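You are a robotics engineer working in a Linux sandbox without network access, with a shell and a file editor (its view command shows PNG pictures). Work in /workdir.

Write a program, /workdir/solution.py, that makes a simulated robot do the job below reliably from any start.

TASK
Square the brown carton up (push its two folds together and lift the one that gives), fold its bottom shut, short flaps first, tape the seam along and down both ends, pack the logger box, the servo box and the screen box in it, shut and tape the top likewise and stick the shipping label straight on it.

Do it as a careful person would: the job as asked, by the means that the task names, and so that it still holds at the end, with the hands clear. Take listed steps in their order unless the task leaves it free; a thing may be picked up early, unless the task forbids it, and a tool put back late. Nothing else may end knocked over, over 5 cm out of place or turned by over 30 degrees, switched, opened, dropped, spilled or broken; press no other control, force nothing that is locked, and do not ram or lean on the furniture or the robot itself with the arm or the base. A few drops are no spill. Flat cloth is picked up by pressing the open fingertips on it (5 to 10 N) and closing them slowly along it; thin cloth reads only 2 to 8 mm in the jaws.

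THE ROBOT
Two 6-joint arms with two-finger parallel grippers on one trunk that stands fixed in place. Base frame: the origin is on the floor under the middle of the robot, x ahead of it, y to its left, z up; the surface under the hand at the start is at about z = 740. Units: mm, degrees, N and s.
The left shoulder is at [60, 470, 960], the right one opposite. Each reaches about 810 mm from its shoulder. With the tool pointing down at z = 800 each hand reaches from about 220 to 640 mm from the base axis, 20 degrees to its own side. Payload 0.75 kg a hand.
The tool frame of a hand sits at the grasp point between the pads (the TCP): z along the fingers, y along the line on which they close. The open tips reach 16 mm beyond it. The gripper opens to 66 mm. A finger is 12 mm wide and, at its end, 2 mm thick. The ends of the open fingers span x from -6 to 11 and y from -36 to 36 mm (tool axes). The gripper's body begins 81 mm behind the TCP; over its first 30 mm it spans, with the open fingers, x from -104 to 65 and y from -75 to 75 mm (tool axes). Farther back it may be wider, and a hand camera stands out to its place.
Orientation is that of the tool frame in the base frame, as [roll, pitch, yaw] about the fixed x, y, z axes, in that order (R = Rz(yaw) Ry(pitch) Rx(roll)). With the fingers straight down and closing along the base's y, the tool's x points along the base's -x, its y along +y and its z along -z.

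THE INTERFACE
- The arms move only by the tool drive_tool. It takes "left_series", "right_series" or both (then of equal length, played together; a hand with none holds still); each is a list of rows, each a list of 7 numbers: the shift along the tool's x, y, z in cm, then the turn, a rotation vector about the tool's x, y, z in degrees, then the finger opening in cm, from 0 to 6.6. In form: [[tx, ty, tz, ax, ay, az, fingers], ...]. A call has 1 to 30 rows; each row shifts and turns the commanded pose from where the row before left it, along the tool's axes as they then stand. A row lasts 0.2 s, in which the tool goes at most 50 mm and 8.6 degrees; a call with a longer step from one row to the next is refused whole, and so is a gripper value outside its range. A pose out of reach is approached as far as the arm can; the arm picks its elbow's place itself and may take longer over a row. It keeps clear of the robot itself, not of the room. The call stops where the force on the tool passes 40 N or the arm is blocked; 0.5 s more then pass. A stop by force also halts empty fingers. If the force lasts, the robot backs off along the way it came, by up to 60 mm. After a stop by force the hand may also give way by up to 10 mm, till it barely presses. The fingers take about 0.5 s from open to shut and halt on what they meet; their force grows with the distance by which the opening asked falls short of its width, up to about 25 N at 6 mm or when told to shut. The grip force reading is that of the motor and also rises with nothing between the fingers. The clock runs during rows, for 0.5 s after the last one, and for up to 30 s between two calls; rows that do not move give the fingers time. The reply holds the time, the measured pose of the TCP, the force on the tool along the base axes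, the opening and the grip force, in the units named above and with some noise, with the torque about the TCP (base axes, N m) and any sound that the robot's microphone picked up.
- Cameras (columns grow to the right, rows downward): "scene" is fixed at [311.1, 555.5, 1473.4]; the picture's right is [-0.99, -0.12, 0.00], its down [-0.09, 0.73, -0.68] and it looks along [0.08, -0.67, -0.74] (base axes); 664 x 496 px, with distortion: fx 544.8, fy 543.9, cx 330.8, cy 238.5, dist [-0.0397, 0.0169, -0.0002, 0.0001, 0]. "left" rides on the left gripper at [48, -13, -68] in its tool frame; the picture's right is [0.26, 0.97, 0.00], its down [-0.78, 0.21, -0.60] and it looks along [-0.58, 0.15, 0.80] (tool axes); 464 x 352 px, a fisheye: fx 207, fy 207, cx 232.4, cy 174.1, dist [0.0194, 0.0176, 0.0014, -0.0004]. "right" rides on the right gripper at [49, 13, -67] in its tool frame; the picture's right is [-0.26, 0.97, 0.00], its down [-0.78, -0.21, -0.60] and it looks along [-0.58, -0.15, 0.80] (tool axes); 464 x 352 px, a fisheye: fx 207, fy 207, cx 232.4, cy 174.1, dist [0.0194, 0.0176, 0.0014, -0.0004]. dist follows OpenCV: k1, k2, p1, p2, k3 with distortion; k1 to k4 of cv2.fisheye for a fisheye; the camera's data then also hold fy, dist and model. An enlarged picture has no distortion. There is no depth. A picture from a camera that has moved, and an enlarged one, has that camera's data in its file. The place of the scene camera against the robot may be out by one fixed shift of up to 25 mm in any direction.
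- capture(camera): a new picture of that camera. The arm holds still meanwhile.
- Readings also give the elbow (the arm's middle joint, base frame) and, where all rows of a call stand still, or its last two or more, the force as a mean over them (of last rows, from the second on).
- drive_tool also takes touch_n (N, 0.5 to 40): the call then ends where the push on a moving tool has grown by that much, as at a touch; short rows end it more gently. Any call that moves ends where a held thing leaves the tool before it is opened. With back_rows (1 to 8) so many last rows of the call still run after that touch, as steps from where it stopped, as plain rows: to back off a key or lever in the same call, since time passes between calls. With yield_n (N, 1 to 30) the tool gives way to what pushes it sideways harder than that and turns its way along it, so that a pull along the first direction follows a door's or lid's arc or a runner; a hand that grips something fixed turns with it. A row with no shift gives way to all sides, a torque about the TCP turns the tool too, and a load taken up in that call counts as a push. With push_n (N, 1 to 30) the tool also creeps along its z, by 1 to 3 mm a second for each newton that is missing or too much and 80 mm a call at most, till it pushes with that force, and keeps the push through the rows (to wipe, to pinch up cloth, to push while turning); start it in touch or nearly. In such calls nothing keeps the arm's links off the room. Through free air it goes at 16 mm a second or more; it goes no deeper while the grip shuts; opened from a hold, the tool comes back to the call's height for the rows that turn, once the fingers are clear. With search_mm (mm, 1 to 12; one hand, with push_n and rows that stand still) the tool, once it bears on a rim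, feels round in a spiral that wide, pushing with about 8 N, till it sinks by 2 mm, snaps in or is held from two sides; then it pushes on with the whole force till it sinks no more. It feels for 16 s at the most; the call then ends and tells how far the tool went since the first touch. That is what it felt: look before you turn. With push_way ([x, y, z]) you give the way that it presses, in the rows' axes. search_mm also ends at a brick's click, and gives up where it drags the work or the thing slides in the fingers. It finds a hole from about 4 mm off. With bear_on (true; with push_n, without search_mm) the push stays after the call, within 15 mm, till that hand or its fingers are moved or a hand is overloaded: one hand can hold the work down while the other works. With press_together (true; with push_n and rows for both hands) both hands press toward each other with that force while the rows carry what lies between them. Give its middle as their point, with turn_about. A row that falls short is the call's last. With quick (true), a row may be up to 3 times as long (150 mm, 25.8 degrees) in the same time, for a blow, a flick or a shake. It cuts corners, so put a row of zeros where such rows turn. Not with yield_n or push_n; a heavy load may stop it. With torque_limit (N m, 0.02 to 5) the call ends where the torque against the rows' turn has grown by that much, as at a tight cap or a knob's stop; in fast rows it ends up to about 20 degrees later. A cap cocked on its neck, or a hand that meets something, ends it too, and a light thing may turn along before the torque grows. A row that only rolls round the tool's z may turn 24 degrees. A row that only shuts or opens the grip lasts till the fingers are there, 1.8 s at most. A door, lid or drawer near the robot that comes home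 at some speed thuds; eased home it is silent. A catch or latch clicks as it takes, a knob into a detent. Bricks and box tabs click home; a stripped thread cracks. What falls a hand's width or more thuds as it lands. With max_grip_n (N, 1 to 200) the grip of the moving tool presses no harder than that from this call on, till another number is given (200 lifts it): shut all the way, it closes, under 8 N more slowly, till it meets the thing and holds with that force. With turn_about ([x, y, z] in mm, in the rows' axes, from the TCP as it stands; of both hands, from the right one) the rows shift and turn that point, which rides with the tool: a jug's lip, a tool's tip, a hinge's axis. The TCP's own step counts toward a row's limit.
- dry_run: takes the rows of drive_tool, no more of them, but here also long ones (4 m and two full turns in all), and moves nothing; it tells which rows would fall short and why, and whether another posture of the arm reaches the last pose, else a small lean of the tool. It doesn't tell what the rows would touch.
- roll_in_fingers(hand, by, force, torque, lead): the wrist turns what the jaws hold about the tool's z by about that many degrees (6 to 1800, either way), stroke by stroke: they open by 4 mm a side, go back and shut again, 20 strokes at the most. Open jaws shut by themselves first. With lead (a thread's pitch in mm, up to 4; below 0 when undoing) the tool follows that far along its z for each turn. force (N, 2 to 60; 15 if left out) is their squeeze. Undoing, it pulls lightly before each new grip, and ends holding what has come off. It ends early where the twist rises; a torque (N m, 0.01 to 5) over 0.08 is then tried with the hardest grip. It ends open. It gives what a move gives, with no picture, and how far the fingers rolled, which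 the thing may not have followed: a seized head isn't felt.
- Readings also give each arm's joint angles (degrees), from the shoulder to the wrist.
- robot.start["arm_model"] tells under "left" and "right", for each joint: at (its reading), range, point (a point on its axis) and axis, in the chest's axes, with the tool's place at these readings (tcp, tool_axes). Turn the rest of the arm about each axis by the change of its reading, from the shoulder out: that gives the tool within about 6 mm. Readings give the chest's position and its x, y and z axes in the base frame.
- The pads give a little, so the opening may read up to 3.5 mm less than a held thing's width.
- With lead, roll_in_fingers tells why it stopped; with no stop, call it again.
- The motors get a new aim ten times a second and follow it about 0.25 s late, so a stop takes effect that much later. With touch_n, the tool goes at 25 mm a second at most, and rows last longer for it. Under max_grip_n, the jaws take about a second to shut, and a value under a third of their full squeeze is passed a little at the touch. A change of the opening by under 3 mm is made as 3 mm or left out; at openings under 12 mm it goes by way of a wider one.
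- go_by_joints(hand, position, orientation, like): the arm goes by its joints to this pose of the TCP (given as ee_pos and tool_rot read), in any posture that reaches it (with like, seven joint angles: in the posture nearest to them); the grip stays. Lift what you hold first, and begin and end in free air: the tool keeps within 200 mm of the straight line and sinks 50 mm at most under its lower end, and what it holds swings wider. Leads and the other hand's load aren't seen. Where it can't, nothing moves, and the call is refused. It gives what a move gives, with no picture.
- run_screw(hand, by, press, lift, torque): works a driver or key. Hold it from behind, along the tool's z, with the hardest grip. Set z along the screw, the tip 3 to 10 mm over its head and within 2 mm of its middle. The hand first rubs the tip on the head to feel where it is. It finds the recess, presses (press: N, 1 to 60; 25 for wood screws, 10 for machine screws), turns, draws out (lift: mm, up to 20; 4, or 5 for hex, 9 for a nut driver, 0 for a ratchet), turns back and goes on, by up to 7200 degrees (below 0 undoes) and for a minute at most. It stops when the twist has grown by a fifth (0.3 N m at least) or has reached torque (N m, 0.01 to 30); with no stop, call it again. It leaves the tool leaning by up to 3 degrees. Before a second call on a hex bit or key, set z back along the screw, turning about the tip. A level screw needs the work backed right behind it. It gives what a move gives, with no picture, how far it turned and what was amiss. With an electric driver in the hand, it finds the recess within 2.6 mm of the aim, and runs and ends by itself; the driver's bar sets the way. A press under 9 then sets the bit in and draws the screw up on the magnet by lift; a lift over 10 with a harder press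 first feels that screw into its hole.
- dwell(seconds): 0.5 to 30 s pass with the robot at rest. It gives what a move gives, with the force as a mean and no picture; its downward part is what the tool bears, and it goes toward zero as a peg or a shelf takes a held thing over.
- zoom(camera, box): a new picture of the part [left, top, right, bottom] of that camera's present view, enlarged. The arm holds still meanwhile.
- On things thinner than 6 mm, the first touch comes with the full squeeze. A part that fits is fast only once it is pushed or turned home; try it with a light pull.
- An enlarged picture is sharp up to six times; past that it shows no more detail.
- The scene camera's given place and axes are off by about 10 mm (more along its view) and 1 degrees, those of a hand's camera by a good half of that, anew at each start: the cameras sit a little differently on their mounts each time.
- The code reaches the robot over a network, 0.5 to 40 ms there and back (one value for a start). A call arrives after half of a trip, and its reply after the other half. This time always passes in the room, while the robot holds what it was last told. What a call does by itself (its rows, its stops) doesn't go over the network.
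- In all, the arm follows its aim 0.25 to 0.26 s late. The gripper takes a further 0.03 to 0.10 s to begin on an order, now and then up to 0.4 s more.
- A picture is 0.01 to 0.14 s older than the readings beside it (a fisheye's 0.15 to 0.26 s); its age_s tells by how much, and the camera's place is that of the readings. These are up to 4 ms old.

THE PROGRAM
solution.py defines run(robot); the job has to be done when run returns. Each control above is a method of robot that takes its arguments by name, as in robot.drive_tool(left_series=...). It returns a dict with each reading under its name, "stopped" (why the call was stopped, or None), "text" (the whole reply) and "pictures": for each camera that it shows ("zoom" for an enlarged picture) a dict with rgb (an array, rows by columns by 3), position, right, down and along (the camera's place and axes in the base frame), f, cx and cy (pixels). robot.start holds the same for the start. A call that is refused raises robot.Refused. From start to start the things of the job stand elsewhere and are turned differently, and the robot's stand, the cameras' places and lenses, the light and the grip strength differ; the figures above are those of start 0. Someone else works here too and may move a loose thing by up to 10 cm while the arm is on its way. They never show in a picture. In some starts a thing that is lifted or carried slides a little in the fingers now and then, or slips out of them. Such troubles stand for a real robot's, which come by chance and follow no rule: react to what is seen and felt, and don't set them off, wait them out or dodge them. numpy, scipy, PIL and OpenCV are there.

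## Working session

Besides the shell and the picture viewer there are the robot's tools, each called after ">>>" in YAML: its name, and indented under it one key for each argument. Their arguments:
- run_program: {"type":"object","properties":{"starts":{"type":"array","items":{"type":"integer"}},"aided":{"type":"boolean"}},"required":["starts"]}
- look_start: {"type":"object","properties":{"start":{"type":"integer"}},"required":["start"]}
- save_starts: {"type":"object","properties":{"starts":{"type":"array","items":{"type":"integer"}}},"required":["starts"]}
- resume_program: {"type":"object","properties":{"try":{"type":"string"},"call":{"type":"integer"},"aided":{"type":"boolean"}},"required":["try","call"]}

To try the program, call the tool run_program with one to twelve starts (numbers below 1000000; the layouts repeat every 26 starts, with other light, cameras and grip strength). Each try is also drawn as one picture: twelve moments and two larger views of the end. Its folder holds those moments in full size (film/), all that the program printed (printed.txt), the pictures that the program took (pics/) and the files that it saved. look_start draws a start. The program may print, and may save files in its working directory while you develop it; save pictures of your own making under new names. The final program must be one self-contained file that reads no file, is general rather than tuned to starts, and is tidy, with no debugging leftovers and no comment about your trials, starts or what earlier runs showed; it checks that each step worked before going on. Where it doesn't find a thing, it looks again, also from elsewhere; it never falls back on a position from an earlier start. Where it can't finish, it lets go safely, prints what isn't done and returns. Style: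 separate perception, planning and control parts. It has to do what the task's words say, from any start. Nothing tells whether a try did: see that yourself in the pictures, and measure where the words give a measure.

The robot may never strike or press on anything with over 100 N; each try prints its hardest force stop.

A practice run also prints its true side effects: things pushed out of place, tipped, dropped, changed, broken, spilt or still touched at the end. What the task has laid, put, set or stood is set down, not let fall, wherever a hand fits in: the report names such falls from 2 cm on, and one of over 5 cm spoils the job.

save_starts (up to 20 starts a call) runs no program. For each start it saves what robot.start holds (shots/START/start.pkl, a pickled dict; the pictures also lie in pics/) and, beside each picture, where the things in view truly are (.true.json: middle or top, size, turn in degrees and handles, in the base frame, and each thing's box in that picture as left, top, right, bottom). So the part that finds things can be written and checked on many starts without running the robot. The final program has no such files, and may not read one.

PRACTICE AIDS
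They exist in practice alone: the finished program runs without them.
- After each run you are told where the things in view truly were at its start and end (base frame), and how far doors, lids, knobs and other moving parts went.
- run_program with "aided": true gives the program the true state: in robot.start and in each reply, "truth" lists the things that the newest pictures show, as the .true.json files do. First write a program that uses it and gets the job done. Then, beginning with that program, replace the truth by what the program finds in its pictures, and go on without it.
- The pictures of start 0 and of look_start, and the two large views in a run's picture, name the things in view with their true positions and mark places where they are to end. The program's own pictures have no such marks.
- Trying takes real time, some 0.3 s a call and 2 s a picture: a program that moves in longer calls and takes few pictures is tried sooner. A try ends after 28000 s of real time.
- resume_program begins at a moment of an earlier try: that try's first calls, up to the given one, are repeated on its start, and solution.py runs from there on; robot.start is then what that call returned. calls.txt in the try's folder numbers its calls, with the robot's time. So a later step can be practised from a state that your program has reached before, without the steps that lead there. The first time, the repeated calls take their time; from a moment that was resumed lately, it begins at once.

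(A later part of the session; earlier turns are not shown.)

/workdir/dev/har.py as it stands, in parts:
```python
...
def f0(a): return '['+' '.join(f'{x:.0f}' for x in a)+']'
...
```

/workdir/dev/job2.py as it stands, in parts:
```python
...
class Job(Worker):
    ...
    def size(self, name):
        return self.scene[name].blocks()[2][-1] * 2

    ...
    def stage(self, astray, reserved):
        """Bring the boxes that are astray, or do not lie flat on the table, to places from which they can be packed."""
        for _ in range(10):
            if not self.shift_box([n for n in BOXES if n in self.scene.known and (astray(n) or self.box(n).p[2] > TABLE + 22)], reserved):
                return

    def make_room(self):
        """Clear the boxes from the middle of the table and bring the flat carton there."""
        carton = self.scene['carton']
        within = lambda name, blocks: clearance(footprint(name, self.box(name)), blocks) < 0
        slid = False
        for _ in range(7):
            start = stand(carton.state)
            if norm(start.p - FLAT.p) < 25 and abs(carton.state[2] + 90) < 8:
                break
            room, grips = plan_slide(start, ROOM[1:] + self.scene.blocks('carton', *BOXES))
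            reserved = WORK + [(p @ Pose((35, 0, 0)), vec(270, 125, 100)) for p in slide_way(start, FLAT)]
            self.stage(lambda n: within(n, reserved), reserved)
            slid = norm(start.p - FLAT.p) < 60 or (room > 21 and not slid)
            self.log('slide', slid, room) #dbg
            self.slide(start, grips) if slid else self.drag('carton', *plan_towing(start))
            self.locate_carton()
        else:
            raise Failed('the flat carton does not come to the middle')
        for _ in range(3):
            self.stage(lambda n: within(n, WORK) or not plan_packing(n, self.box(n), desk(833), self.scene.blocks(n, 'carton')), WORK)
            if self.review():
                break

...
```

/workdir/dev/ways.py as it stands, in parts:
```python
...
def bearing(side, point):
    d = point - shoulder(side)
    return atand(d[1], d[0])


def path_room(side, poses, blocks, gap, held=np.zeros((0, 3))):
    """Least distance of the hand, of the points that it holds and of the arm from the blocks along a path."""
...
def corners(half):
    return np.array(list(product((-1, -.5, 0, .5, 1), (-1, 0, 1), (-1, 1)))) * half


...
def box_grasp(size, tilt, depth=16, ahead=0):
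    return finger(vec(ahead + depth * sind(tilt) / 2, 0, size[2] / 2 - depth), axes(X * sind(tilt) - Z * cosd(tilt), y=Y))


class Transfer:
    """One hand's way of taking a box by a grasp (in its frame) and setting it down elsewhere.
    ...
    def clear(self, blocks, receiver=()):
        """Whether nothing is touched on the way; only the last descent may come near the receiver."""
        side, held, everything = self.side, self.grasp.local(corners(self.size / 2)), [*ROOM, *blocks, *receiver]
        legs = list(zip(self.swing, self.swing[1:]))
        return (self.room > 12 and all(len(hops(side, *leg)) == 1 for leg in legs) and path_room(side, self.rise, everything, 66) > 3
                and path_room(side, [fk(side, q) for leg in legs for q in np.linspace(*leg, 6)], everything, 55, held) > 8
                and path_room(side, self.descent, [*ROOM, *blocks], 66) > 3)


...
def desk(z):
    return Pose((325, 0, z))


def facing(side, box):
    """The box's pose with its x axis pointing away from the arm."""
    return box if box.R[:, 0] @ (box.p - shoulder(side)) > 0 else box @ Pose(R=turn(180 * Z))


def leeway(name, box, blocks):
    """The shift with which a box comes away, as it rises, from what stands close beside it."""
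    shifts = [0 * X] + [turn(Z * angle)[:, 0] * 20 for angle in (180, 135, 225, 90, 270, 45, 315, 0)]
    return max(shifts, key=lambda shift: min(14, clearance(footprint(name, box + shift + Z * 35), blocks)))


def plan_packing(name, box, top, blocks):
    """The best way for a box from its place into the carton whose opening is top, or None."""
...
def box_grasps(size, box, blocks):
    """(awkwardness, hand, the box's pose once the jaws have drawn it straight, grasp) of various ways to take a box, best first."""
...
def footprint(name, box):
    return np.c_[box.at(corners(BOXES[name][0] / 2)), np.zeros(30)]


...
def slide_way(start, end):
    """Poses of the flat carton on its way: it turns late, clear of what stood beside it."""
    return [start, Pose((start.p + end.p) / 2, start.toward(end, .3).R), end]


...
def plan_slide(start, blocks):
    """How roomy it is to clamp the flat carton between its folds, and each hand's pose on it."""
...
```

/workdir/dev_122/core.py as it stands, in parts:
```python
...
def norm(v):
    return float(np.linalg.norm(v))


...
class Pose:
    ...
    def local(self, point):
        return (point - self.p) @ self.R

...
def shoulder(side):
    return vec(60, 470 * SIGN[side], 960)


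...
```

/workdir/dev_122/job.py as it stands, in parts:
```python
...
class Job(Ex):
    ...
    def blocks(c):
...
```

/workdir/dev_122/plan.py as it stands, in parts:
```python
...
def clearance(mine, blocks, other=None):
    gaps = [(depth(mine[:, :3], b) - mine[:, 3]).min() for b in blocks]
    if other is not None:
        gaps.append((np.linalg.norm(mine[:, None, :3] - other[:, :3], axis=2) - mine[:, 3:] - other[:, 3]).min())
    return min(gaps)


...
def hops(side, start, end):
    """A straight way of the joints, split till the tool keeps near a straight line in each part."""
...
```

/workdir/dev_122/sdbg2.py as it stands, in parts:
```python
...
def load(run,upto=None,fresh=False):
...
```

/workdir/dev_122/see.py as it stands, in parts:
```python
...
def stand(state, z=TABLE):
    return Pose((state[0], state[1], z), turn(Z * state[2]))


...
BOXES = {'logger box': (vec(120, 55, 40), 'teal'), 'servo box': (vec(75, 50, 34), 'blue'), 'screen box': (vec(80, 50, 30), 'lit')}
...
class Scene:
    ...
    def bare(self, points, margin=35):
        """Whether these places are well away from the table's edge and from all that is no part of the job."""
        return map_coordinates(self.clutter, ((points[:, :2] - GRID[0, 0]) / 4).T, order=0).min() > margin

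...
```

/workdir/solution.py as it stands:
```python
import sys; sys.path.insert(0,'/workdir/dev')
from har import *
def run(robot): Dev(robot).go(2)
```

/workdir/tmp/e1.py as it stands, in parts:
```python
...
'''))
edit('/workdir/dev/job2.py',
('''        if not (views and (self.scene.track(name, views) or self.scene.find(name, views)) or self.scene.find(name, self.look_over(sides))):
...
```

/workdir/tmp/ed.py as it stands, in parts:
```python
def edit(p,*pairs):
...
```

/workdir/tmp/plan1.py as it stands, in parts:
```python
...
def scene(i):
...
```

```bash
cd /workdir; cat dev/har.py; cat tmp/fake2.py; cat tmp/F; ls runs/124_start1061 | head -20; ls tmp/*.py | head -100 | tr '\n' ' '
```

```text
"""development harness: logs, truth, resume"""
import pickle, glob, os, time, traceback, sys
from job2 import *
np.set_printoptions(precision=1, suppress=True, linewidth=220)
def f0(a): return '['+' '.join(f'{x:.0f}' for x in a)+']'
def f1(a): return '['+' '.join(f'{x:.1f}' for x in a)+']'
TN={'label':'shipping label','tape gun':'red tape gun'}
WALLS=('front','right','back','left')
class Dev(Job):
    def __init__(s,robot):
        s.n=0; s.truth={}; s.fresh=set(); s.at=0; s.f=open('log.txt','a',buffering=1); s.t0=time.time()
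        if robot.start.get('clock',1)>1:
            s.robot,s.reply=robot,robot.start; best=1e9
            st=os.getcwd().split('_start')[-1].split('_')[0]
            for f in sorted(glob.glob(f'/workdir/runs/*_start{st}/key_*.pkl'),key=os.path.getmtime)[-150:]:
                k=pickle.load(open(f,'rb')); d=abs(k[0]-s.reply['clock'])*.02+np.abs(k[1]-s.key()).sum()*.1
                if d<=best: best,g=d,f
            s.__dict__.update(pickle.load(open(g.replace('key_','state_'),'rb')))
            for a in s.arms.values(): a.read(robot.start)
            s.log('resumed',g,round(best,2))
        else: super().__init__(robot)
        s.upd(robot.start)
    def key(s): return np.r_[s.reply['left_ee_pos'],s.reply['right_ee_pos']]
    def save(s,tag):
        s.log('SAVED',tag,'call',s.n)
        pickle.dump((s.reply['clock'],s.key()),open(f'key_{tag}.pkl','wb'))
        pickle.dump({k:[] if k=='overview' else v for k,v in s.__dict__.items() if k not in('robot','reply','f','t0')},open(f'state_{tag}.pkl','wb'))
    def log(s,*a): print(f"[{s.n} {s.reply['clock']:.0f}s]",*[f1(x) if isinstance(x,np.ndarray) and x.ndim==1 else f'{x:.2f}' if isinstance(x,float) else x for x in a],file=s.f)
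    def upd(s,r):
        if r.get('truth'): s.fresh={t['name'] for t in r['truth']}
        for t in r.get('truth',[]) or []: s.truth[t['name']]=t
    def call(s,name,**k):
        try: r=super().call(name,**k)
        except Failed as e: s.log('REFUSED',name,str(e)[24:150]); raise
        s.n+=1; s.upd(r)
        if r.get('stopped'):
            s.log('STOP',name,r['stopped'].replace('the force on the tool passed its limit','force').split('(the readings')[0].split(';')[0][:90])
            if 'left the' not in r['stopped']: s.show('  at'); s.log('  q',s['left'].q,s['right'].q)
        for l in r['text'].split('\n'):
            if any(w in l for w in('sound','heard','microph','short','out of reach')): s.log('>>',l[:160])
        return r
    def look(s,side):
        v=super().look(side); v.n=s.n
        with open('views.pkl','ab') as f: pickle.dump(dict(n=s.n,side=side,raw=cv2.imencode('.png',v.raw)[1],q=v.q,gap=v.gap,other=v.other,truth={n:s.truth[n] for n in s.fresh},
              things={n:(t.shape,t.state.copy(),t.spread.copy(),t.level,t.turns) for n,t in s.scene.things.items()}),f)
        return v
    def keep(s,tag,x): pickle.dump(s.eyes,open('eyes.pkl','wb')); s.log(*[f'{h} {f1(s[h].errors)} {f1(s.eyes[h].shift)}' for h in SIDES])
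    def show(s,tag='',*hs): s.log(tag,*[f'| {h[0].upper()} {f0(s[h].pose.p)} e{f0(s[h].error)} F{f0(s[h].force)} g{s[h].gap:.0f}' for h in hs or SIDES])
    def now(s,n): return s.truth.get('brown carton '+n,{}).get('now',np.nan)
    def true_carton(s):
        T={n:s.truth[n] for n in s.fresh}
        nm=[('brown carton' if (w,p)==('front','wall') else f'brown carton {w} {p}') for w in WALLS for p in('wall','bottom flap','top flap')]
        th=[T[n]['now'] if 'back' not in n else 180-T[n]['now'] for n in nm[3::3] if n in T]
        if not th or sum(n in T for n in nm)<4: return None,'?'
        fl=[T.get(n,{}).get('now',0) for n in nm[1::3]+nm[2::3]]
        S=carton_slabs(th[0],fl); A=np.array([x[0].p for x,n in zip(S,nm) if n in T]); B=np.array([T[n]['centre'] for n in nm if n in T])
        R=Rotation.align_vectors(B-B.mean(0),A-A.mean(0))[0].as_matrix(); P=Pose(B.mean(0)-R@A.mean(0),R)
        g=lambda L:' '.join(f"{T[n]['now']:.0f}" if n in T else '-' for n in L)
        fw=P.at(-75*cosd(th[0]),0,-75*sind(th[0]))
        return P,f"c{f1(P.p)} fw{f0(fw)} u{atand(R[1,0],R[0,0]):.1f}/{R[2,0]:.2f} vz{R[2,1]:.2f} th{th[0]:.1f} bot {g(nm[1::3])} top {g(nm[2::3])}"
    def flaps(s):
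        if s.truth:
            if not any('carton' in n for n in s.fresh): s.call('capture',camera='scene')
            s.log('   true',s.true_carton()[1])
    def compare(s,name):
        t=s.scene[name]; k=s.truth.get(TN.get(name,name)); tr=''
        if name=='carton': tr=s.true_carton()[1] if s.truth else ''
        elif k:
            yaw=k['yaw']+(90 if name=='label' or (name in BOXES and k['size'][1]>k['size'][0]) else 0)
            tr=f"err {f1(np.r_[t.state[:2]-k['centre'][:2],wrap(t.state[2]-yaw,360 if name=='tape gun' else 180)])} z{k['centre'][2]:.0f} t{k.get('tilt')}"+('' if TN.get(name,name) in s.fresh else ' (old)')
        s.log('  see',name,t.state,f'share {t.share:.2f}',tr)
    def in_hand(s,name,side):
        k=s.truth.get(TN.get(name,name))
        if k: s.log('  in hand',name,s[side].pose.local(vec(*k['centre'])),'tilt',k.get('tilt'),'gap',s[side].gap,'' if TN.get(name,name) in s.fresh else '(old)')
    def peek(s):
        if not s.truth: return
        v=s.look('right'); v.free=v.field; t=Thing(partial(held_gun_shape,v.tool,s.gun),np.zeros(6),(6,2,6,3,10,8)); fit([v],[t],(40,30,20,12,8,5,3,2),slop=SLOP/100)
        s.call('capture',camera='scene')
        J=Pose().nudged(t.state)@s.gun; G=s.opening().inv()@s['right'].pose@J; h=J.R[:,0]
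        s.log(f"   gun d{f0(t.state)} pv{atand(h[2],h[0]):.0f} roller{f0(G.at(ROLLER))} ph{atand(-G.R[2,0],G.R[1,0]):.0f} axis{f0(np.degrees(G.R[1:,2]))}",s.true_carton()[1])
    def zoom(s):
        if not s.truth: return
        p=s.call('capture',camera='scene')['pictures']['scene']
        q=np.c_[p['right'],p['down'],p['along']].T@(s.opening().p-p['position']); u,v=q[:2]/q[2]*p['f']+(p['cx'],p['cy'])
        try: s.call('zoom',camera='scene',box=[max(0,int(u-110)),max(0,int(v-85)),min(660,int(u+110)),min(490,int(v+80))])
        except Failed: pass
    def label_truth(s,top):
        if s.truth:
            s.call('capture',camera='scene'); t=s.truth['shipping label']; P=s.true_carton()[0]
            s.log('label',P.local(vec(*t['centre'])),'yaw',wrap(t['yaw']-atand(P.R[1,0],P.R[0,0]),90),t['tilt'],t['foot_top_z'])
    def go(s,last=99):
        steps=s.steps(); ok='ok'
        try:
            while s.at<min(last,len(steps)):
                s.log('=====',steps[s.at][0]); e=s.attempt(steps[s.at][1])
                if e: raise e
                s.at+=1; s.save(s.at)
        except Failed as e: ok=f'FAILED {steps[s.at][0]}: {e}'; s.log(ok)
        except Exception: ok='CRASH '+traceback.format_exc()[-300:]; s.log(traceback.format_exc())
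        print(ok,'retries',open('log.txt').read().count('RETRY'),f"| {s.n} calls {s.reply['clock']:.0f}s sim {time.time()-s.t0:.0f}s real")
"""ideal robot: geometry check of the whole job on the layouts"""
import sys,pickle; sys.path.insert(0,'/workdir/tmp')
from plan1 import *
class R:
    class Refused(Exception): pass
class Fake(Job):
    def __init__(s,i):
        r=R(); r.start=pickle.load(open(f'/workdir/shots/{i}/start.pkl','rb')); super().__init__(r); s.scene=scene(i); s.rec={}; s.skip=set()
        H=pickle.load(open('/workdir/tmp/heaps.pkl','rb')); s.scene.heaps,s.scene.clutter=H.get(i,H[0 if i==14 else 1]); s.scene.track=lambda *a,**k:True
        s.reply={'text':'snap'}; s.tag=''; s.n=0
        for h in SIDES: s[h].q=ik(h,Pose((300, SIGN[h] * 400, 1000), DOWN), NATURAL); s[h].settle(); s[h].force=np.zeros(3)
    def nop(s,*a): pass
    show=flaps=compare=in_hand=peek=zoom=label_truth=keep=save=nop
    def log(s,*a):
        if a[0] in('stage','push') or a[0]=='left' and a[1]: s.rec[(len(s.rec),' '.join(map(str,a[:3])).replace(' box','')+(f0(a[3][:2]) if a[0]=='stage' else ''))]=a[-1] if a[0]=='stage' else 0
    def carry_box(s,name,way):
        s.rec[(len(s.rec),f'{name[:3]} off{way.grasp.p[0]:.0f} h{way.height:.0f} t{np.degrees(np.arccos(-way.rise[1].R[2, 2])):.0f} from{f0(s.box(name).p[:2])} room')]=way.room; s.skip={name}; return Job.carry_box(s,name,way)
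    def see_gun(s): s.held['right']=[(*s.gun.at(point), radius) for point, radius in (((38, 9, 0), 60), (ROLLER, 28), ((-135, -17, 0), 25))]
    def look(s,h): return None
    def see_label(s,f): s.note('labelview',len(s.look_from('left', f.at(40, 0, -10), -70, 260, 52)),1); return np.zeros(5)
    def call(s,*a,**k): pass
    def still_there(s,*a,**k): return True
    def in_carton(s,*a): return True
    def review(s): return True
    def locate(s,*a): pass
    def tape_holds(s):
        top = s.opening(); way, far = atand(top.R[1, 1], top.R[0, 1]), top.at(0, 113, -20)
        views = s.look_from('right', far, way + 134, 250, 32, -25); s.note('farview',len(views),1); views=views or s.look_from('right', far, way + 120, 280, 50, -25)
        views += s.look_from('left', top.at(0, -60, -10), way - 15, 320, 45) + s.look_from('left', top.p, way - 60, 300, 55); s.note('tapeviews',len(views),3); return True
    def note(s,what,v,lim):
        k=(s.tag,what)
        if v<lim: s.rec[k]=min(v,s.rec.get(k,99))
        if v<lim and os.environ.get('V','?') in s.tag+'/'+what: print(s.tag,what,round(v),f0(s.g.p),f1(s.g.R[:,2]),f1(s.g.R[:,0]),f0(s.qq))
    def check(s,h,goal,q,by):
        s.g,s.qq=goal,q; a=s[h]; pts=np.vstack([hand_points(goal,a.grip),balls(h,q)[len(HAND_BALLS)-1:]])
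        if a.load[0]>.3:
            G=goal@s.gun; pts=np.vstack([pts,np.c_[G.at(np.array([(38+30*cosd(t),7.5+30*sind(t),0) for t in range(0,360,45)]+[ROLLER-X*10])),np.full(9,27)]])
        for n,t in s.scene.things.items():
            if n in s.scene.known and n!='carton' and n not in s.skip: s.note(h[0]+':'+n[:3],clearance(pts,[b[:2] for b in t.shape(t.state)]),12)
        s.note(h[0]+':heap',clearance(pts,s.scene.heaps),10)
        s.note(h[0]+':base',clearance(pts,ROOM[1:]),10)
        s.note(h[0]+':wall',clearance(pts,[(Pose((0,s.scene['tape gun'].state[1]-190-300,1000)),vec(1500,300,1000))]),15)
        s.note(h[0]+':joint',min(*(q-LIMITS[0]),*((LIMITS[1]-q)*(1,3,1,1,1,1)),2*(q[2]-20)),12)
        if not by: s.note(h[0]+':sing',abs(q[4]),7)
        s.note(h[0]+':body',norm(goal.at(20,43,-127)-vec(58,488*SIGN[h],914))-194,10)
    def jump(s,h,q,gently=False):
        a=s[h]; a.q=q; goal=fk(h,q); a.settle(); s.check(h,goal,a.q,1); return True
    def play(s,plan,options):
        for h,rows in plan.items():
            a=s[h]
            for r in rows[1::2]: s.check(h,r[0],r[1],0)
            a.goal,a.aim,a.lead,a.sent=rows[-1]; a.q=ik(h,a.goal,a.aim,None); a.gap=(22 if 'gun' in s.tag or s.gun else 50) if a.grip==0 else a.grip
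        return True
    def locate_carton(s,*a): s.note('views',len(s.carton_views(65)),2)
for n,skip in dict(take_gun='tape gun',tape='tape gun',return_gun='tape gun',take_label='label',lay_label='label',press_label='label',slide='',drag=0,push_folds='',clamp_carry='',fold_flaps='',carry='',shut_long_flaps='').items():
    def mk(n,skip):
        def f(s,*a,**k):
            old=s.tag; s.skip={skip if skip!=0 else a[0]}; s.tag=f'{s.at}{n}'; r=getattr(Job,n)(s,*a,**k); s.tag=old; return r
        return f
    setattr(Fake,n,mk(n,skip))
for i in map(int,sys.argv[1:]) if sys.argv[1:] else range(26):
    d=Fake(i); msg=''
    for d.at,(n,f) in enumerate(d.steps()):
        if d.at==0: continue
        d.tag=str(d.at)
        try: f()
        except Failed as e: msg=f'FAILED {n}: {e}'; 'V' in os.environ and traceback.print_exc(); break
    print(i,*[f'{t}/{w}={v:.0f}' for (t,w),v in d.rec.items()],msg,flush=True)
cd /workdir; python tmp/fake2.py 0 1 2 3 4 5 6 7 8 9 10 11 12 > tmp/f_a.txt 2>&1 & python tmp/fake2.py 13 14 15 16 17 18 19 20 21 22 23 24 25 > tmp/f_b.txt 2>&1; wait
cat tmp/f_a.txt tmp/f_b.txt | python -c "
import sys,re
for l in sys.stdin:
    print(l.split()[0], ' | '.join(m for m in re.findall(r'(?:log|ser|scr) off[^=]*=\d+|push \w+ \w+|left \[.*?\]',l) if 'h185' not in m).replace('from','').replace(' room',''), l[l.index('FAILED'):].strip() if 'FAILED' in l else '')
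"
calls.txt
eyes.pkl
film
film.png
key_1.pkl
key_2.pkl
log.txt
pics
printed.txt
solution.py
state_1.pkl
state_2.pkl
views.pkl
tmp/b1.py tmp/b2.py tmp/b3.py tmp/b4.py tmp/b5.py tmp/b6.py tmp/b7.py tmp/ba.py tmp/ba2.py tmp/ba3.py tmp/ba4.py tmp/c1.py tmp/cl.py tmp/col.py tmp/crop.py tmp/d1.py tmp/d2.py tmp/e1.py tmp/ed.py tmp/fake.py tmp/fake2.py tmp/far.py tmp/fi.py tmp/g.py tmp/g1.py tmp/g2.py tmp/g3.py tmp/gr.py tmp/h.py tmp/keep.py tmp/lay.py tmp/lb.py tmp/lb2.py tmp/moved.py tmp/n.py tmp/p10.py tmp/p11.py tmp/p12.py tmp/p13.py tmp/p14.py tmp/p15.py tmp/p9.py tmp/pl.py tmp/plan1.py tmp/plan2.py tmp/plan3.py tmp/pu.py tmp/pu2.py tmp/q1.py tmp/q10.py tmp/q2.py tmp/q3.py tmp/q4.py tmp/q5.py tmp/q6.py tmp/q7.py tmp/q8.py tmp/q9.py tmp/raw.py tmp/s10.py tmp/s11.py tmp/s12.py tmp/s13.py tmp/s14.py tmp/s15.py tmp/s16.py tmp/s6.py tmp/s7.py tmp/s8.py tmp/s8f.py tmp/s9.py tmp/scan.py tmp/scan2.py tmp/scan3.py tmp/scan4.py tmp/scan5.py tmp/se.py tmp/se2.py tmp/sh.py tmp/sol.py tmp/st.py tmp/sv.py tmp/tp.py tmp/tt.py tmp/tv.py tmp/v.py tmp/w.py tmp/w2.py tmp/yel.py 
```

```bash
cd /workdir; sed -n 330,500p dev/see.py
```

```text
def solid(mask, convex):
    """The mask without the holes that print leaves in it."""
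    mask = cv2.morphologyEx(mask.astype(np.uint8), cv2.MORPH_CLOSE, np.ones((5, 5)))
    for contour in cv2.findContours(mask, cv2.RETR_EXTERNAL, cv2.CHAIN_APPROX_SIMPLE)[0]:
        if cv2.contourArea(contour) < 8000:
            cv2.fillPoly(mask, [cv2.convexHull(contour) if convex else contour], 1)
    return mask


def search(views, thing, taken=()):
    """Likely states of a thing, best first, from where its colour fills all views at the height of its top."""
    centres, frames, halves, names = Thing(thing.shape, np.r_[0, 0, 0, thing.state[3:]], thing.spread).blocks()
    points = np.dstack([GRID, np.full(GRID.shape[:2], thing.level)])
    hits, seen = np.zeros((2, *GRID.shape[:2]), np.float32)
    for v in views:
        uv = v.pixels(points)
        sight = v.pose.p - points
        free = v.read(v.free, uv) * (sight[..., 2] / np.linalg.norm(sight, axis=2)) ** 3
        hits += free * v.read(solid(v.masks[names[0]], names[0] in ('teal', 'blue')), uv)
        seen += free
    filled = (hits / (seen + .05)) ** 2
    for block in taken:
        filled[depth(points.reshape(-1, 3), block).reshape(filled.shape) < 4] = 0
    corners = centres[:, None] + np.einsum('bij,bkj->bki', frames, halves[:, None] * np.array(list(np.ndindex(2, 2, 2))) * 2 - halves[:, None])
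    corners, found = corners[np.array(names) == names[0]], []
    size = int(np.abs(corners[..., :2]).max() * 1.5 / 4) + 8
    for angle in thing.turns:
        inside = np.zeros((2 * size + 1,) * 2, np.uint8)
        for part in corners @ turn(Z * angle).T:
            cv2.fillConvexPoly(inside, cv2.convexHull(np.int32(np.round(part[:, 1::-1] / 4 + size))), 1)
        rim = cv2.dilate(inside, np.ones((9, 9))) - inside
        score = cv2.filter2D(filled, -1, inside / inside.sum() - rim / rim.sum(), borderType=cv2.BORDER_CONSTANT)
        at = np.unravel_index(score.argmax(), score.shape)
        found.append((score[at], np.r_[GRID[at], angle, thing.state[3:]]))
    return [state for _, state in sorted(found, key=lambda f: -f[0])]


def overlay(views, carton):
    """Move the carton and its flaps till its silhouette covers the card that the views show; gives the misfit that is left."""
    spots = [np.argwhere(v.free[::7, ::7])[:, ::-1] * 7. for v in views]
    sights = [(v.pose.p, v.eye.rays(uv) @ v.pose.R.T, v.read(v.masks['card'], uv) > .5) for v, uv in zip(views, spots)]

    def misfit(state):
        blocks = carton.blocks(state - carton.state)[:3]
        return sum(np.sum(np.isfinite(first_hits(origin, rays, *blocks).min(0)) != card) for origin, rays, card in sights)
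    steps = np.diag((80, 80, 25, 40) if len(carton.state) == 4 else (80, 80, 25, 0, 40, 40, 40, 40))
    least = misfit(carton.state)
    for scale, count in ((1, 3), (.5, 3), (1, 8), (.5, 8), (.25, 8), (.12, 8), (.06, 8)):
        before = np.inf
        while least < before:
            before = least
            for step in (sign * scale * s for s in steps[:count] if s.any() for sign in (1, -1)):
                state = carton.state + step
                state[3:] = np.clip(state[3:], 2.5 * (len(state) == 4), 94)
                if (tried := misfit(state)) < least - 2:
                    least, carton.state = tried, state
    return least


def clutter(views, known):
    """For each place of the grid, the distance to the nearest one that shows neither bare table nor a known block."""
    points = np.dstack([GRID, np.full(GRID.shape[:2], TABLE)])
    bare = np.zeros(GRID.shape[:2], bool)
    for v in views:
        uv = v.pixels(points)
        bare |= v.read(v.free & cv2.erode(v.masks['table'].astype(np.uint8), np.ones((3, 3))), uv) > .99
    for pose, half in known:
        bare |= depth(points.reshape(-1, 3), (pose, half + 80 * Z)).reshape(bare.shape) < 15
    return 4 * cv2.distanceTransform(cv2.morphologyEx(bare.astype(np.uint8), cv2.MORPH_CLOSE, np.ones((6, 6))), cv2.DIST_L2, 3)


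def heaps(clutter):
    """Blocks over the larger things within reach that are no part of the job."""
    taken = cv2.morphologyEx((clutter == 0).astype(np.uint8), cv2.MORPH_OPEN, np.ones((9, 9)))
    return [(Pose((*GRID[i + row + rows // 2, 95 + column + columns // 2], TABLE)), vec(2 * rows, 2 * columns, 70))
            for i in range(54, 166, 14) for column, row, columns, rows, _ in cv2.connectedComponentsWithStats(taken[i:i + 14, 95:-35])[2][1:]]


def taped(views, top):
    """For each millimetre up the near end, along the seam and down the far end: 1 for tape, -1 for bare card, 0 if unseen."""
    s, x = np.meshgrid(np.arange(-170., 171), (-46, -38, -12, 12, 38, 46))
    down = np.maximum(np.abs(s) - 113.5, 0)
    points = top.at(np.dstack([x, np.clip(s, -113.5, 113.5), 1.75 - down]))
    outward = np.where(down[..., None] > 0, np.sign(s)[..., None] * top.R[:, 1], Z)
    votes = np.zeros(s.shape[1])
    for v in views:
        sight, uv = v.pose.p - points, v.pixels(points)
        facing = (outward * sight).sum(2) / np.linalg.norm(sight, axis=2) * v.read(v.free, uv)
        pale = v.read(v.rgb[..., 2], uv) / (v.read(v.rgb[..., 0], uv) + .01)
        votes += np.where(pale[2:4].max(0) < .65 * np.median(pale[[0, 1, 4, 5]], 0), 1, -1) * np.maximum(facing.min(0) - .15, 0)
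    return np.sign(uniform_filter1d(votes, 5).round(2))


BOXES = {'logger box': (vec(120, 55, 40), 'teal'), 'servo box': (vec(75, 50, 34), 'blue'), 'screen box': (vec(80, 50, 30), 'lit')}
SURE, PLAIN = .45, .65


class Scene:
    """The things of the job, and where they were last seen."""

    def __init__(self):
        spread = (20, 20, 10)
        self.things = {'carton': Thing(lying_carton, (0, 0, 0, 2.5), (*spread, .1), TABLE + 6, range(-170, -9, 5)),
                       'label': Thing(label_shape, (0, 0, 0), spread, TABLE + 75, range(-60, 61, 10)),
                       'tape gun': Thing(gun_shape, (0, 0, 0), spread, TABLE + 50, range(0, 360, 10))}
        self.things.update({name: lying_box(name) for name in BOXES})
        self.known, self.heaps = set(), []

    def __getitem__(self, name):
        return self.things[name]

    def __setitem__(self, name, thing):
        self.things[name] = thing

    def others(self, *names):
        return [t for n, t in self.things.items() if n in self.known and n not in names]

    def blocks(self, *but):
        return self.heaps + [b[:2] for t in self.others(*but) for b in t.shape(t.state)]

    def survey(self, views):
        """Find all things, and with their help the errors of the arms and the cameras; gives the names of those not found."""
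        eyes = dict.fromkeys(v.eye for v in views)
        for eye in eyes:
            eye.balance([v for v in views if v.eye is eye])
        self.known, self.heaps = set(), []
        carton = self['carton']
        carton.state = search(views, carton)[0]
        if fit(views, [carton], (30, 25, 20, 12, 8, 5, 3), True, 2 * SLOP)[0] > SURE:
            for v in views:
                v.cover()
            for name in self.things:
                self.find(name, views)
            fit(views, self.others(), (3, 2, 2), True)
            self.clutter = clutter(views, self.blocks())
            self.heaps = heaps(self.clutter)
        return [n for n in self.things if n not in self.known]

    def bare(self, points, margin=35):
        """Whether these places are well away from the table's edge and from all that is no part of the job."""
        return map_coordinates(self.clutter, ((points[:, :2] - GRID[0, 0]) / 4).T, order=0).min() > margin

    def track(self, name, views, reaches=(6, 4, 3, 2), start=None, doubt=1, sure=SURE):
        """Fit a thing from where it is believed to be; True if the pictures bear the result out."""
        thing = self[name]
        before, thing.state = thing.state, thing.state if start is None else start
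        thing.share = fit(views, [thing], reaches, around=self.others(name), doubt=doubt)[0]
        if thing.share < sure:
            thing.state = before
            return False
        self.known.add(name)
        return True

    def find(self, name, views):
        """Search the whole table for a thing; a box that is not plainly seen may lie on another one, on its side or on its end."""
        others = [] if name == 'carton' else [(pose, half + 40 * Z) for pose, half in self.blocks(name, 'carton')[len(self.heaps):]]
        models = [(lying_box(name) if name in BOXES else self[name], others, 0)]
        if name in BOXES:
            models += [(lying_box(name, foot=self[n].level + 2), [], .1) for n in BOXES if n in self.known - {name}]
            models += [(lying_box(name, order=order), others, .1) for order in ((0, 2, 1), (1, 2, 0))]
        best, merit = None, SURE
        for model, taken, doubt in models:
            for state in search(views, model, taken)[:3] if merit < PLAIN else ():
                thing = Thing(model.shape, state, model.spread, model.level, model.turns)
                thing.share = fit(views, [thing], (10, 6, 4, 3, 2), around=self.others(name))[0]
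                if thing.share - doubt > merit:
                    best, merit = thing, thing.share - doubt
        if best:
            self[name] = best
            self.known.add(name)
        return best is not None
```

```bash
cd /workdir; cat > tmp/r1.py <<'E'
import sys,pickle,time; sys.path.insert(0,'/workdir/dev')
from har import *
S=pickle.load(open('runs/124_start1061/state_1.pkl','rb')); sc=S['scene']
sc['servo box'].state[:3]=(548.6,-139.2,33.8); sc['screen box'].state[:3]=(370,430,-7.7)
sc['logger box'].state[:3]=(393.6,202.2,-38.6)
start=stand(sc['carton'].state)
reserved = WORK + [(p @ Pose((35, 0, 0)), vec(270, 125, 100)) for p in slide_way(start, FLAT)]
n='logger box'; box=sc[n].shape(sc[n].state)[-1][0]; size=BOXES[n][0]
carton = sc.blocks(*(k for k in sc.things if k != 'carton')); blocks=sc.blocks(n,'carton'); around=[*blocks,*carton]
print('heaps',[(f0(h[0].p),f0(h[1])) for h in sc.heaps])
g=box_grasps(size,box,around); print(len(g),[(round(a),s,round(gr.p[0])) for a,s,st,gr in g[:12]])
for side in SIDES:
    L=[]
    for x, y in product(range(280, 620, 30), range(-380, 600, 30)):
        reach = norm(vec(x, y) - shoulder(side)[:2])
        spot = stand((x, y, bearing(side, vec(x, y, 0))), TABLE + size[2] / 2)
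        points = footprint(n, spot)
        if 250 < reach < 610 and clearance(points, reserved) > 5 and clearance(points, around) > 28 and sc.bare(points):
            L.append((x,y,bool(plan_packing(n, spot, desk(833), blocks))))
    print(side,L)
import matplotlib
E
python tmp/r1.py 2>&1 | cut -c1-900; ls runs/124_start1061/film | head -20
```

```text
heaps [('[488 440 740]', '[12 50 70]'), ('[496 352 740]', '[2 34 70]'), ('[528 404 740]', '[28 90 70]'), ('[584 404 740]', '[28 82 70]'), ('[624 412 740]', '[12 48 70]'), ('[652 108 740]', '[14 224 70]'), ('[696 120 740]', '[28 240 70]')]
18 [(0, 'left', 0), (7, 'left', -10), (10, 'left', 1), (14, 'left', -1), (17, 'left', -9), (20, 'left', 0), (23, 'left', -11), (30, 'left', 1), (32, 'left', -1), (52, 'left', -3), (57, 'left', -7), (61, 'left', -13)]
left [(310, 520, False), (310, 550, False), (310, 580, False), (340, 520, False), (340, 550, False), (340, 580, False), (370, 520, False), (370, 550, False), (370, 580, False), (400, 550, False), (400, 580, False), (430, 550, False), (430, 580, False), (460, 550, False), (460, 580, False), (490, 580, False), (520, 580, False), (550, 580, False), (580, 580, False), (610, 580, False)]
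right []
Traceback (most recent call last):
  File "/workdir/tmp/r1.py", line 21, in <module>
    import matplotlib
ModuleNotFoundError: No module named 'matplotlib'
00_0s.png
01_23s.png
02_41s.png
03_65s.png
04_104s.png
05_130s.png
06_154s.png
07_196s.png
08_245s.png
09_305s.png
10_358s.png
11_437s.png
```

View /workdir/shots/21/pics/000_scene.png

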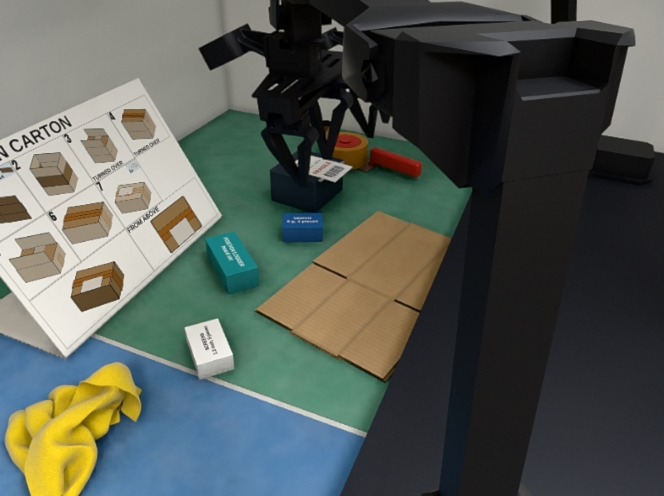

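```bash
cd /workdir; cat >> tmp/r1.py <<'E'
E
sed -i '/import matplotlib/d' tmp/r1.py; cat >> tmp/r1.py <<'E'
top=desk(833)
for x,y in ((310,520),(370,520),(430,550),(490,580),(370,460),(400,490)):
    spot = stand((x, y, bearing('left', vec(x, y, 0))), TABLE + size[2] / 2)
    (px, py, pz, tilt, ahead) = PACKING[n]
    end, aside = top @ Pose((px, py, pz + size[2] / 2 - 86)), leeway(n, spot, blocks)
    w=Transfer('left', size, box_grasp(size, tilt, 12, ahead), facing('left', spot), end, top.p[2] + FLAP + 17, aside, None)
    side='left'; held, everything = w.grasp.local(corners(w.size / 2)), [*ROOM, *blocks, (top - Z * 9, vec(79, 114, 84))]
    legs = list(zip(w.swing, w.swing[1:]))
    print(x,y,round(w.room),[len(hops(side,*l)) for l in legs],round(path_room(side, w.rise, everything, 66)),round(path_room(side, [fk(side, q) for leg in legs for q in np.linspace(*leg, 6)], everything, 55, held)),round(path_room(side, w.descent, [*ROOM, *blocks], 66)),[f0(q) for q in w.swing])
E
python tmp/r1.py 2>&1 | tail -6 | cut -c1-300
```

```text
310 520 19 [1, 2, 1] 25 17 33 ['[-11 -0 146 0 21 0]', '[-11 -22 131 0 58 -0]', '[64 47 35 -12 92 63]', '[64 47 35 -12 92 63]']
370 520 25 [1, 2, 1] 26 17 33 ['[-9 8 134 -0 25 0]', '[-9 -10 120 -0 57 0]', '[64 47 35 -12 92 63]', '[64 47 35 -12 92 63]']
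430 550 30 [1, 2, 1] 17 17 33 ['[-12 17 120 0 31 -0]', '[-12 1 107 0 58 -0]', '[64 47 35 -12 92 63]', '[64 47 35 -12 92 63]']
490 580 30 [1, 2, 1] 26 17 33 ['[-14 26 104 -0 38 0]', '[-14 13 91 -0 62 0]', '[64 47 35 -12 92 63]', '[64 47 35 -12 92 63]']
370 460 25 [1, 2, 1] -4 5 33 ['[2 7 135 -0 25 0]', '[2 -11 121 -0 57 0]', '[64 47 35 -12 92 63]', '[64 47 35 -12 92 63]']
400 490 29 [1, 2, 1] 7 15 33 ['[-6 10 131 1 26 -4]', '[-6 -8 118 1 57 -3]', '[64 47 35 -12 92 63]', '[64 47 35 -12 92 63]']
```

```bash
cd /workdir; cat > tmp/e2.py <<'E'
import sys; sys.path.insert(0,'/workdir/tmp')
from ed import edit
edit('dev/ways.py',
("""        return (self.room > 12 and all(len(hops(side, *leg)) == 1 for leg in legs) and path_room(side, self.rise, everything, 66) > 3
""","""        return (self.room > 12 and np.abs(np.diff(self.swing, axis=0)).max() < 150 and path_room(side, self.rise, everything, 66) > 3
"""))
edit('dev/job2.py',
("""            room, grips = plan_slide(start, ROOM[1:] + self.scene.blocks('carton', *BOXES))
""",""),
("""            self.stage(lambda n: within(n, reserved), reserved)
""","""            self.stage(lambda n: within(n, reserved), reserved)
            room, grips = plan_slide(start, ROOM[1:] + self.scene.blocks('carton'))
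"""))
edit('tmp/fake2.py',("{'text':'snap'}","{'text':'snap rip'}"),
("if a[0] in('stage','push') or","if a[0]=='slide' and not a[1] or a[0] in('stage','push') or"))
E
python tmp/e2.py; time sh tmp/F 2>&1 | cut -c1-420
```

```text
0 log off0 h110 t8 [542 143]=48 | scr off-4 h35 t30 [520 -31]=32 
1 log off0 h35 t0 [364 184]=45 | scr off-5 h110 t40 [569 -72]=17 
2 ser off0 h35 t0 [381 85]=47 | scr off-5 h65 t40 [584 -85]=17 
3 log off-15 h110 t40 [556 28]=17 | ser off0 h110 t14 [569 125]=38 
4 log off0 h35 t0 [365 207]=45 | ser off-3 h35 t21 [574 119]=38 | scr off-5 h110 t41 [638 -90]=17 
5 log off0 h35 t0 [413 154]=48 | ser off-4 h110 t30 [567 37]=12 
6 log off0 h110 t0 [458 80]=48 
7 log off0 h35 t0 [454 226]=56 | scr off-25 h110 t40 [565 6]=14 | push servo left 
8 log off0 h35 t0 [317 213]=44 | ser off0 h35 t0 [456 180]=59 | push screen left 
9 log off-15 h110 t40 [611 29]=17 | push screen right 
10 scr off-15 h65 t40 [599 -87]=18 | push logger left | log off0 h110 t0 [533 164]=43 
11 log off0 h35 t0 [448 79]=50 | ser off0 h65 t0 [322 131]=40 | push screen right | scr off0 h35 t8 [557 -184]=48 
12 log off0 h35 t0 [338 125]=41 | ser off-5 h110 t40 [603 108]=14 | scr off-25 h110 t40 [590 -15]=16 
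13 log off0 h35 t0 [416 98]=56 | ser off-5 h110 t40 [609 55]=14 | push screen right 
14 ser off0 h35 t0 [397 181]=47 | push logger right | log off-11 h110 t13 [535 -63]=21 
15 log off0 h35 t0 [383 202]=48 | scr off-23 h35 t24 [606 -82]=20 | push servo left 
16 log off0 h65 t0 [290 148]=44 | ser off0 h35 t0 [522 178]=52 | scr off0 h65 t0 [393 137]=59 
17 log off0 h35 t0 [356 210]=45 | scr off-10 h35 t14 [608 -150]=20 
18 log off0 h65 t0 [324 138]=44 | ser off0 h35 t0 [438 222]=59 | scr off-24 h110 t30 [613 -155]=13 
19 log off0 h35 t0 [391 125]=56 | scr off-3 h110 t20 [508 47]=23 
20 ser off0 h35 t0 [449 152]=59 | log off-17 h110 t50 [581 -31]=21 | scr off-4 h65 t30 [583 135]=12 
21 ser off0 h110 t0 [462 -126]=46 | scr off0 h35 t0 [450 213]=42 | log off-13 h110 t20 [526 27]=12 
22 log off0 h35 t0 [370 219]=45 | ser off0 h65 t0 [304 68]=44 | scr off0 h110 t0 [539 197]=49 
23 log off0 h35 t0 [322 121]=44 | scr off0 h35 t0 [492 116]=44 | ser off-5 h110 t41 [583 -35]=16 
24 log off0 h35 t0 [387 172]=48 | ser off-20 h110 t20 [543 47]=21 | scr off-24 h110 t31 [612 -81]=13 
25 log off0 h35 t0 [417 166]=56 | ser off-3 h35 t21 [611 165]=36 | scr off-24 h65 t30 [639 -165]=13 
real	2m31.568s
user	4m48.900s
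sys	0m0.151s
```

```bash
cd /workdir; for s in 1047 1049 1050 1051 1054; do echo "== $s"; grep -E "push |pressed|dragged|shift|stage|left \[|slide|STOP|RETRY" runs/124_start$s/log.txt | cut -c1-120; done
```

```text
== 1047
[66 76s] left [-0.7 -0.2 0.4 0.8 0.5 -2.5 0.3 1.2 0.4 -0.0 0.0] [8.4 -0.2 -3.5 -0.6 -0.1 0.0] right [-0.6 0.6 0.1 3.2 -1
[66 76s] stage logger box left [460.0 430.0 760.0] off 0.00 h 35.00 room 56.42 tilt 0.00 2
[87 119s] left []
[87 119s] slide True 25.00
[116 158s] stage screen box right [520.0 -320.0 755.0] off -25.46 h 110.00 room 14.36 tilt 40.00 4
[141 193s] push servo box left drag [646.7 115.9 36.2]
[151 208s] pressed | L [620 132 776] e[-2 2 -1 -0 -0 0] F[3 -2 8] g49
[152 211s] dragged | L [541 200 772] e[-5 5 -4 1 1 0] F[12 -7 -8] g49
[152 211s]    shift [-76.6 64.3 0.0]
[176 235s] stage servo box left [550.0 250.0 757.0] off -21.75 h 35.00 room 16.84 tilt 32.83 2
[199 268s] left []
== 1049
[66 74s] left [1.1 -0.1 -0.5 -3.5 -1.1 2.8 -2.4 0.1 -3.5 0.2 0.2] [-8.3 7.0 12.8 -0.6 -0.3 -0.1] right [-1.1 -0.1 0.2 2.
[66 74s] left []
[66 74s] slide True 25.00
[92 118s] stage logger box left [460.0 430.0 760.0] off -15.46 h 110.00 room 17.14 tilt 40.00 4
[118 154s] push screen box right drag [672.8 -130.9 70.8]
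[128 168s] pressed | R [636 -151 773] e[-1 1 -2 0 -0 0] F[-6 -3 9] g40
[129 172s] dragged | R [534 -150 774] e[-2 2 -1 0 0 -0] F[12 8 -1] g40
[129 172s]    shift [-100.0 0.0 0.0]
[133 177s] left []
== 1050
[66 75s] left [-0.6 -0.1 0.2 2.3 -0.3 -4.3 1.4 -0.8 -0.9 -0.0 -0.2] [-5.4 7.3 8.4 -0.1 -0.2 0.1] right [0.5 0.6 -0.3 -2.
[66 75s] left []
[66 75s] slide True 25.00
[93 121s] stage screen box right [490.0 -350.0 755.0] off -15.46 h 65.00 room 18.20 tilt 40.00 4
[114 155s] push logger box left drag [612.1 96.3 19.5]
[122 167s] pressed | L [584 116 785] e[-0 1 -0 0 -0 0] F[4 -3 11] g60
[123 171s] dragged | L [503 184 777] e[-5 5 -8 1 1 0] F[12 -9 -6] g60
[123 171s]    shift [-76.6 64.3 0.0]
[127 176s] stage logger box left [550.0 520.0 760.0] off -4.25 h 110.00 room 13.53 tilt 30.95 4
[151 212s] left []
== 1051
[66 74s] left [1.0 0.1 0.1 -1.6 -1.0 -1.0 -1.6 0.1 -1.0 0.2 -0.4] [7.8 -0.6 -4.2 -0.1 -0.3 0.0] right [-0.6 0.2 0.4 0.8 
[66 74s] stage logger box left [460.0 430.0 760.0] off 0.00 h 35.00 room 50.51 tilt 0.00 2
[85 113s] stage servo box left [340.0 520.0 757.0] off 0.00 h 65.00 room 39.70 tilt 0.00 4
[108 151s] left []
[108 151s] slide False 13.08
[115 159s] pressed | R [439 -209 767] e[-1 -0 4 -0 -0 1] F[-3 -3 23] g50
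[116 162s] dragged | R [423 -144 767] e[4 -3 4 0 -0 -0] F[-4 -11 13] g49
[116 162s]    shift [-20.0 67.1 0.0]
[123 169s] left []
[123 169s] slide True 22.00
[150 208s] stage screen box right [520.0 -350.0 755.0] off -22.91 h 35.00 room 19.86 tilt 24.25 2
[164 229s] STOP drive_tool stopped in row 4 (right hand): the held thing left the tool
[170 236s] stage screen box right [520.0 -350.0 755.0] off -25.46 h 65.00 room 15.55 tilt 40.00 4
[198 275s] left []
== 1054
[66 75s] left [0.3 0.2 -0.4 -1.3 0.2 1.0 0.2 -1.6 -0.9 0.1 0.0] [0.6 -1.5 2.6 0.3 -0.3 0.0] right [0.4 0.4 0.1 -2.2 -0.4
[66 75s] stage servo box left [400.0 430.0 757.0] off 0.00 h 35.00 room 47.03 tilt 0.00 2
[72 93s] stage servo box left [400.0 430.0 757.0] off 0.00 h 35.00 room 47.03 tilt 0.00 2
[91 121s] left []
[91 121s] slide True 25.00
[116 154s] push logger box right drag [603.2 -41.1 146.0]
[124 165s] pressed | R [578 -66 779] e[-2 -2 -1 -0 0 -0] F[-10 -7 10] g60
[125 167s] dragged | R [506 -63 779] e[-3 1 -1 -0 0 -0] F[14 10 -3] g60
[125 167s]    shift [-70.0 0.0 0.0]
[129 173s] stage logger box left [520.0 520.0 760.0] off -15.46 h 110.00 room 13.78 tilt 40.00 4
[149 202s] left []
```

```bash
cd /workdir; cp stub.py solution.py; cat solution.py; df -h /workdir | tail -1
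```

```text
import sys; sys.path.insert(0,'/workdir/dev')
from har import *
def run(robot): Dev(robot).go()
/dev/vda        252G  6.3G   75G   8% /
```

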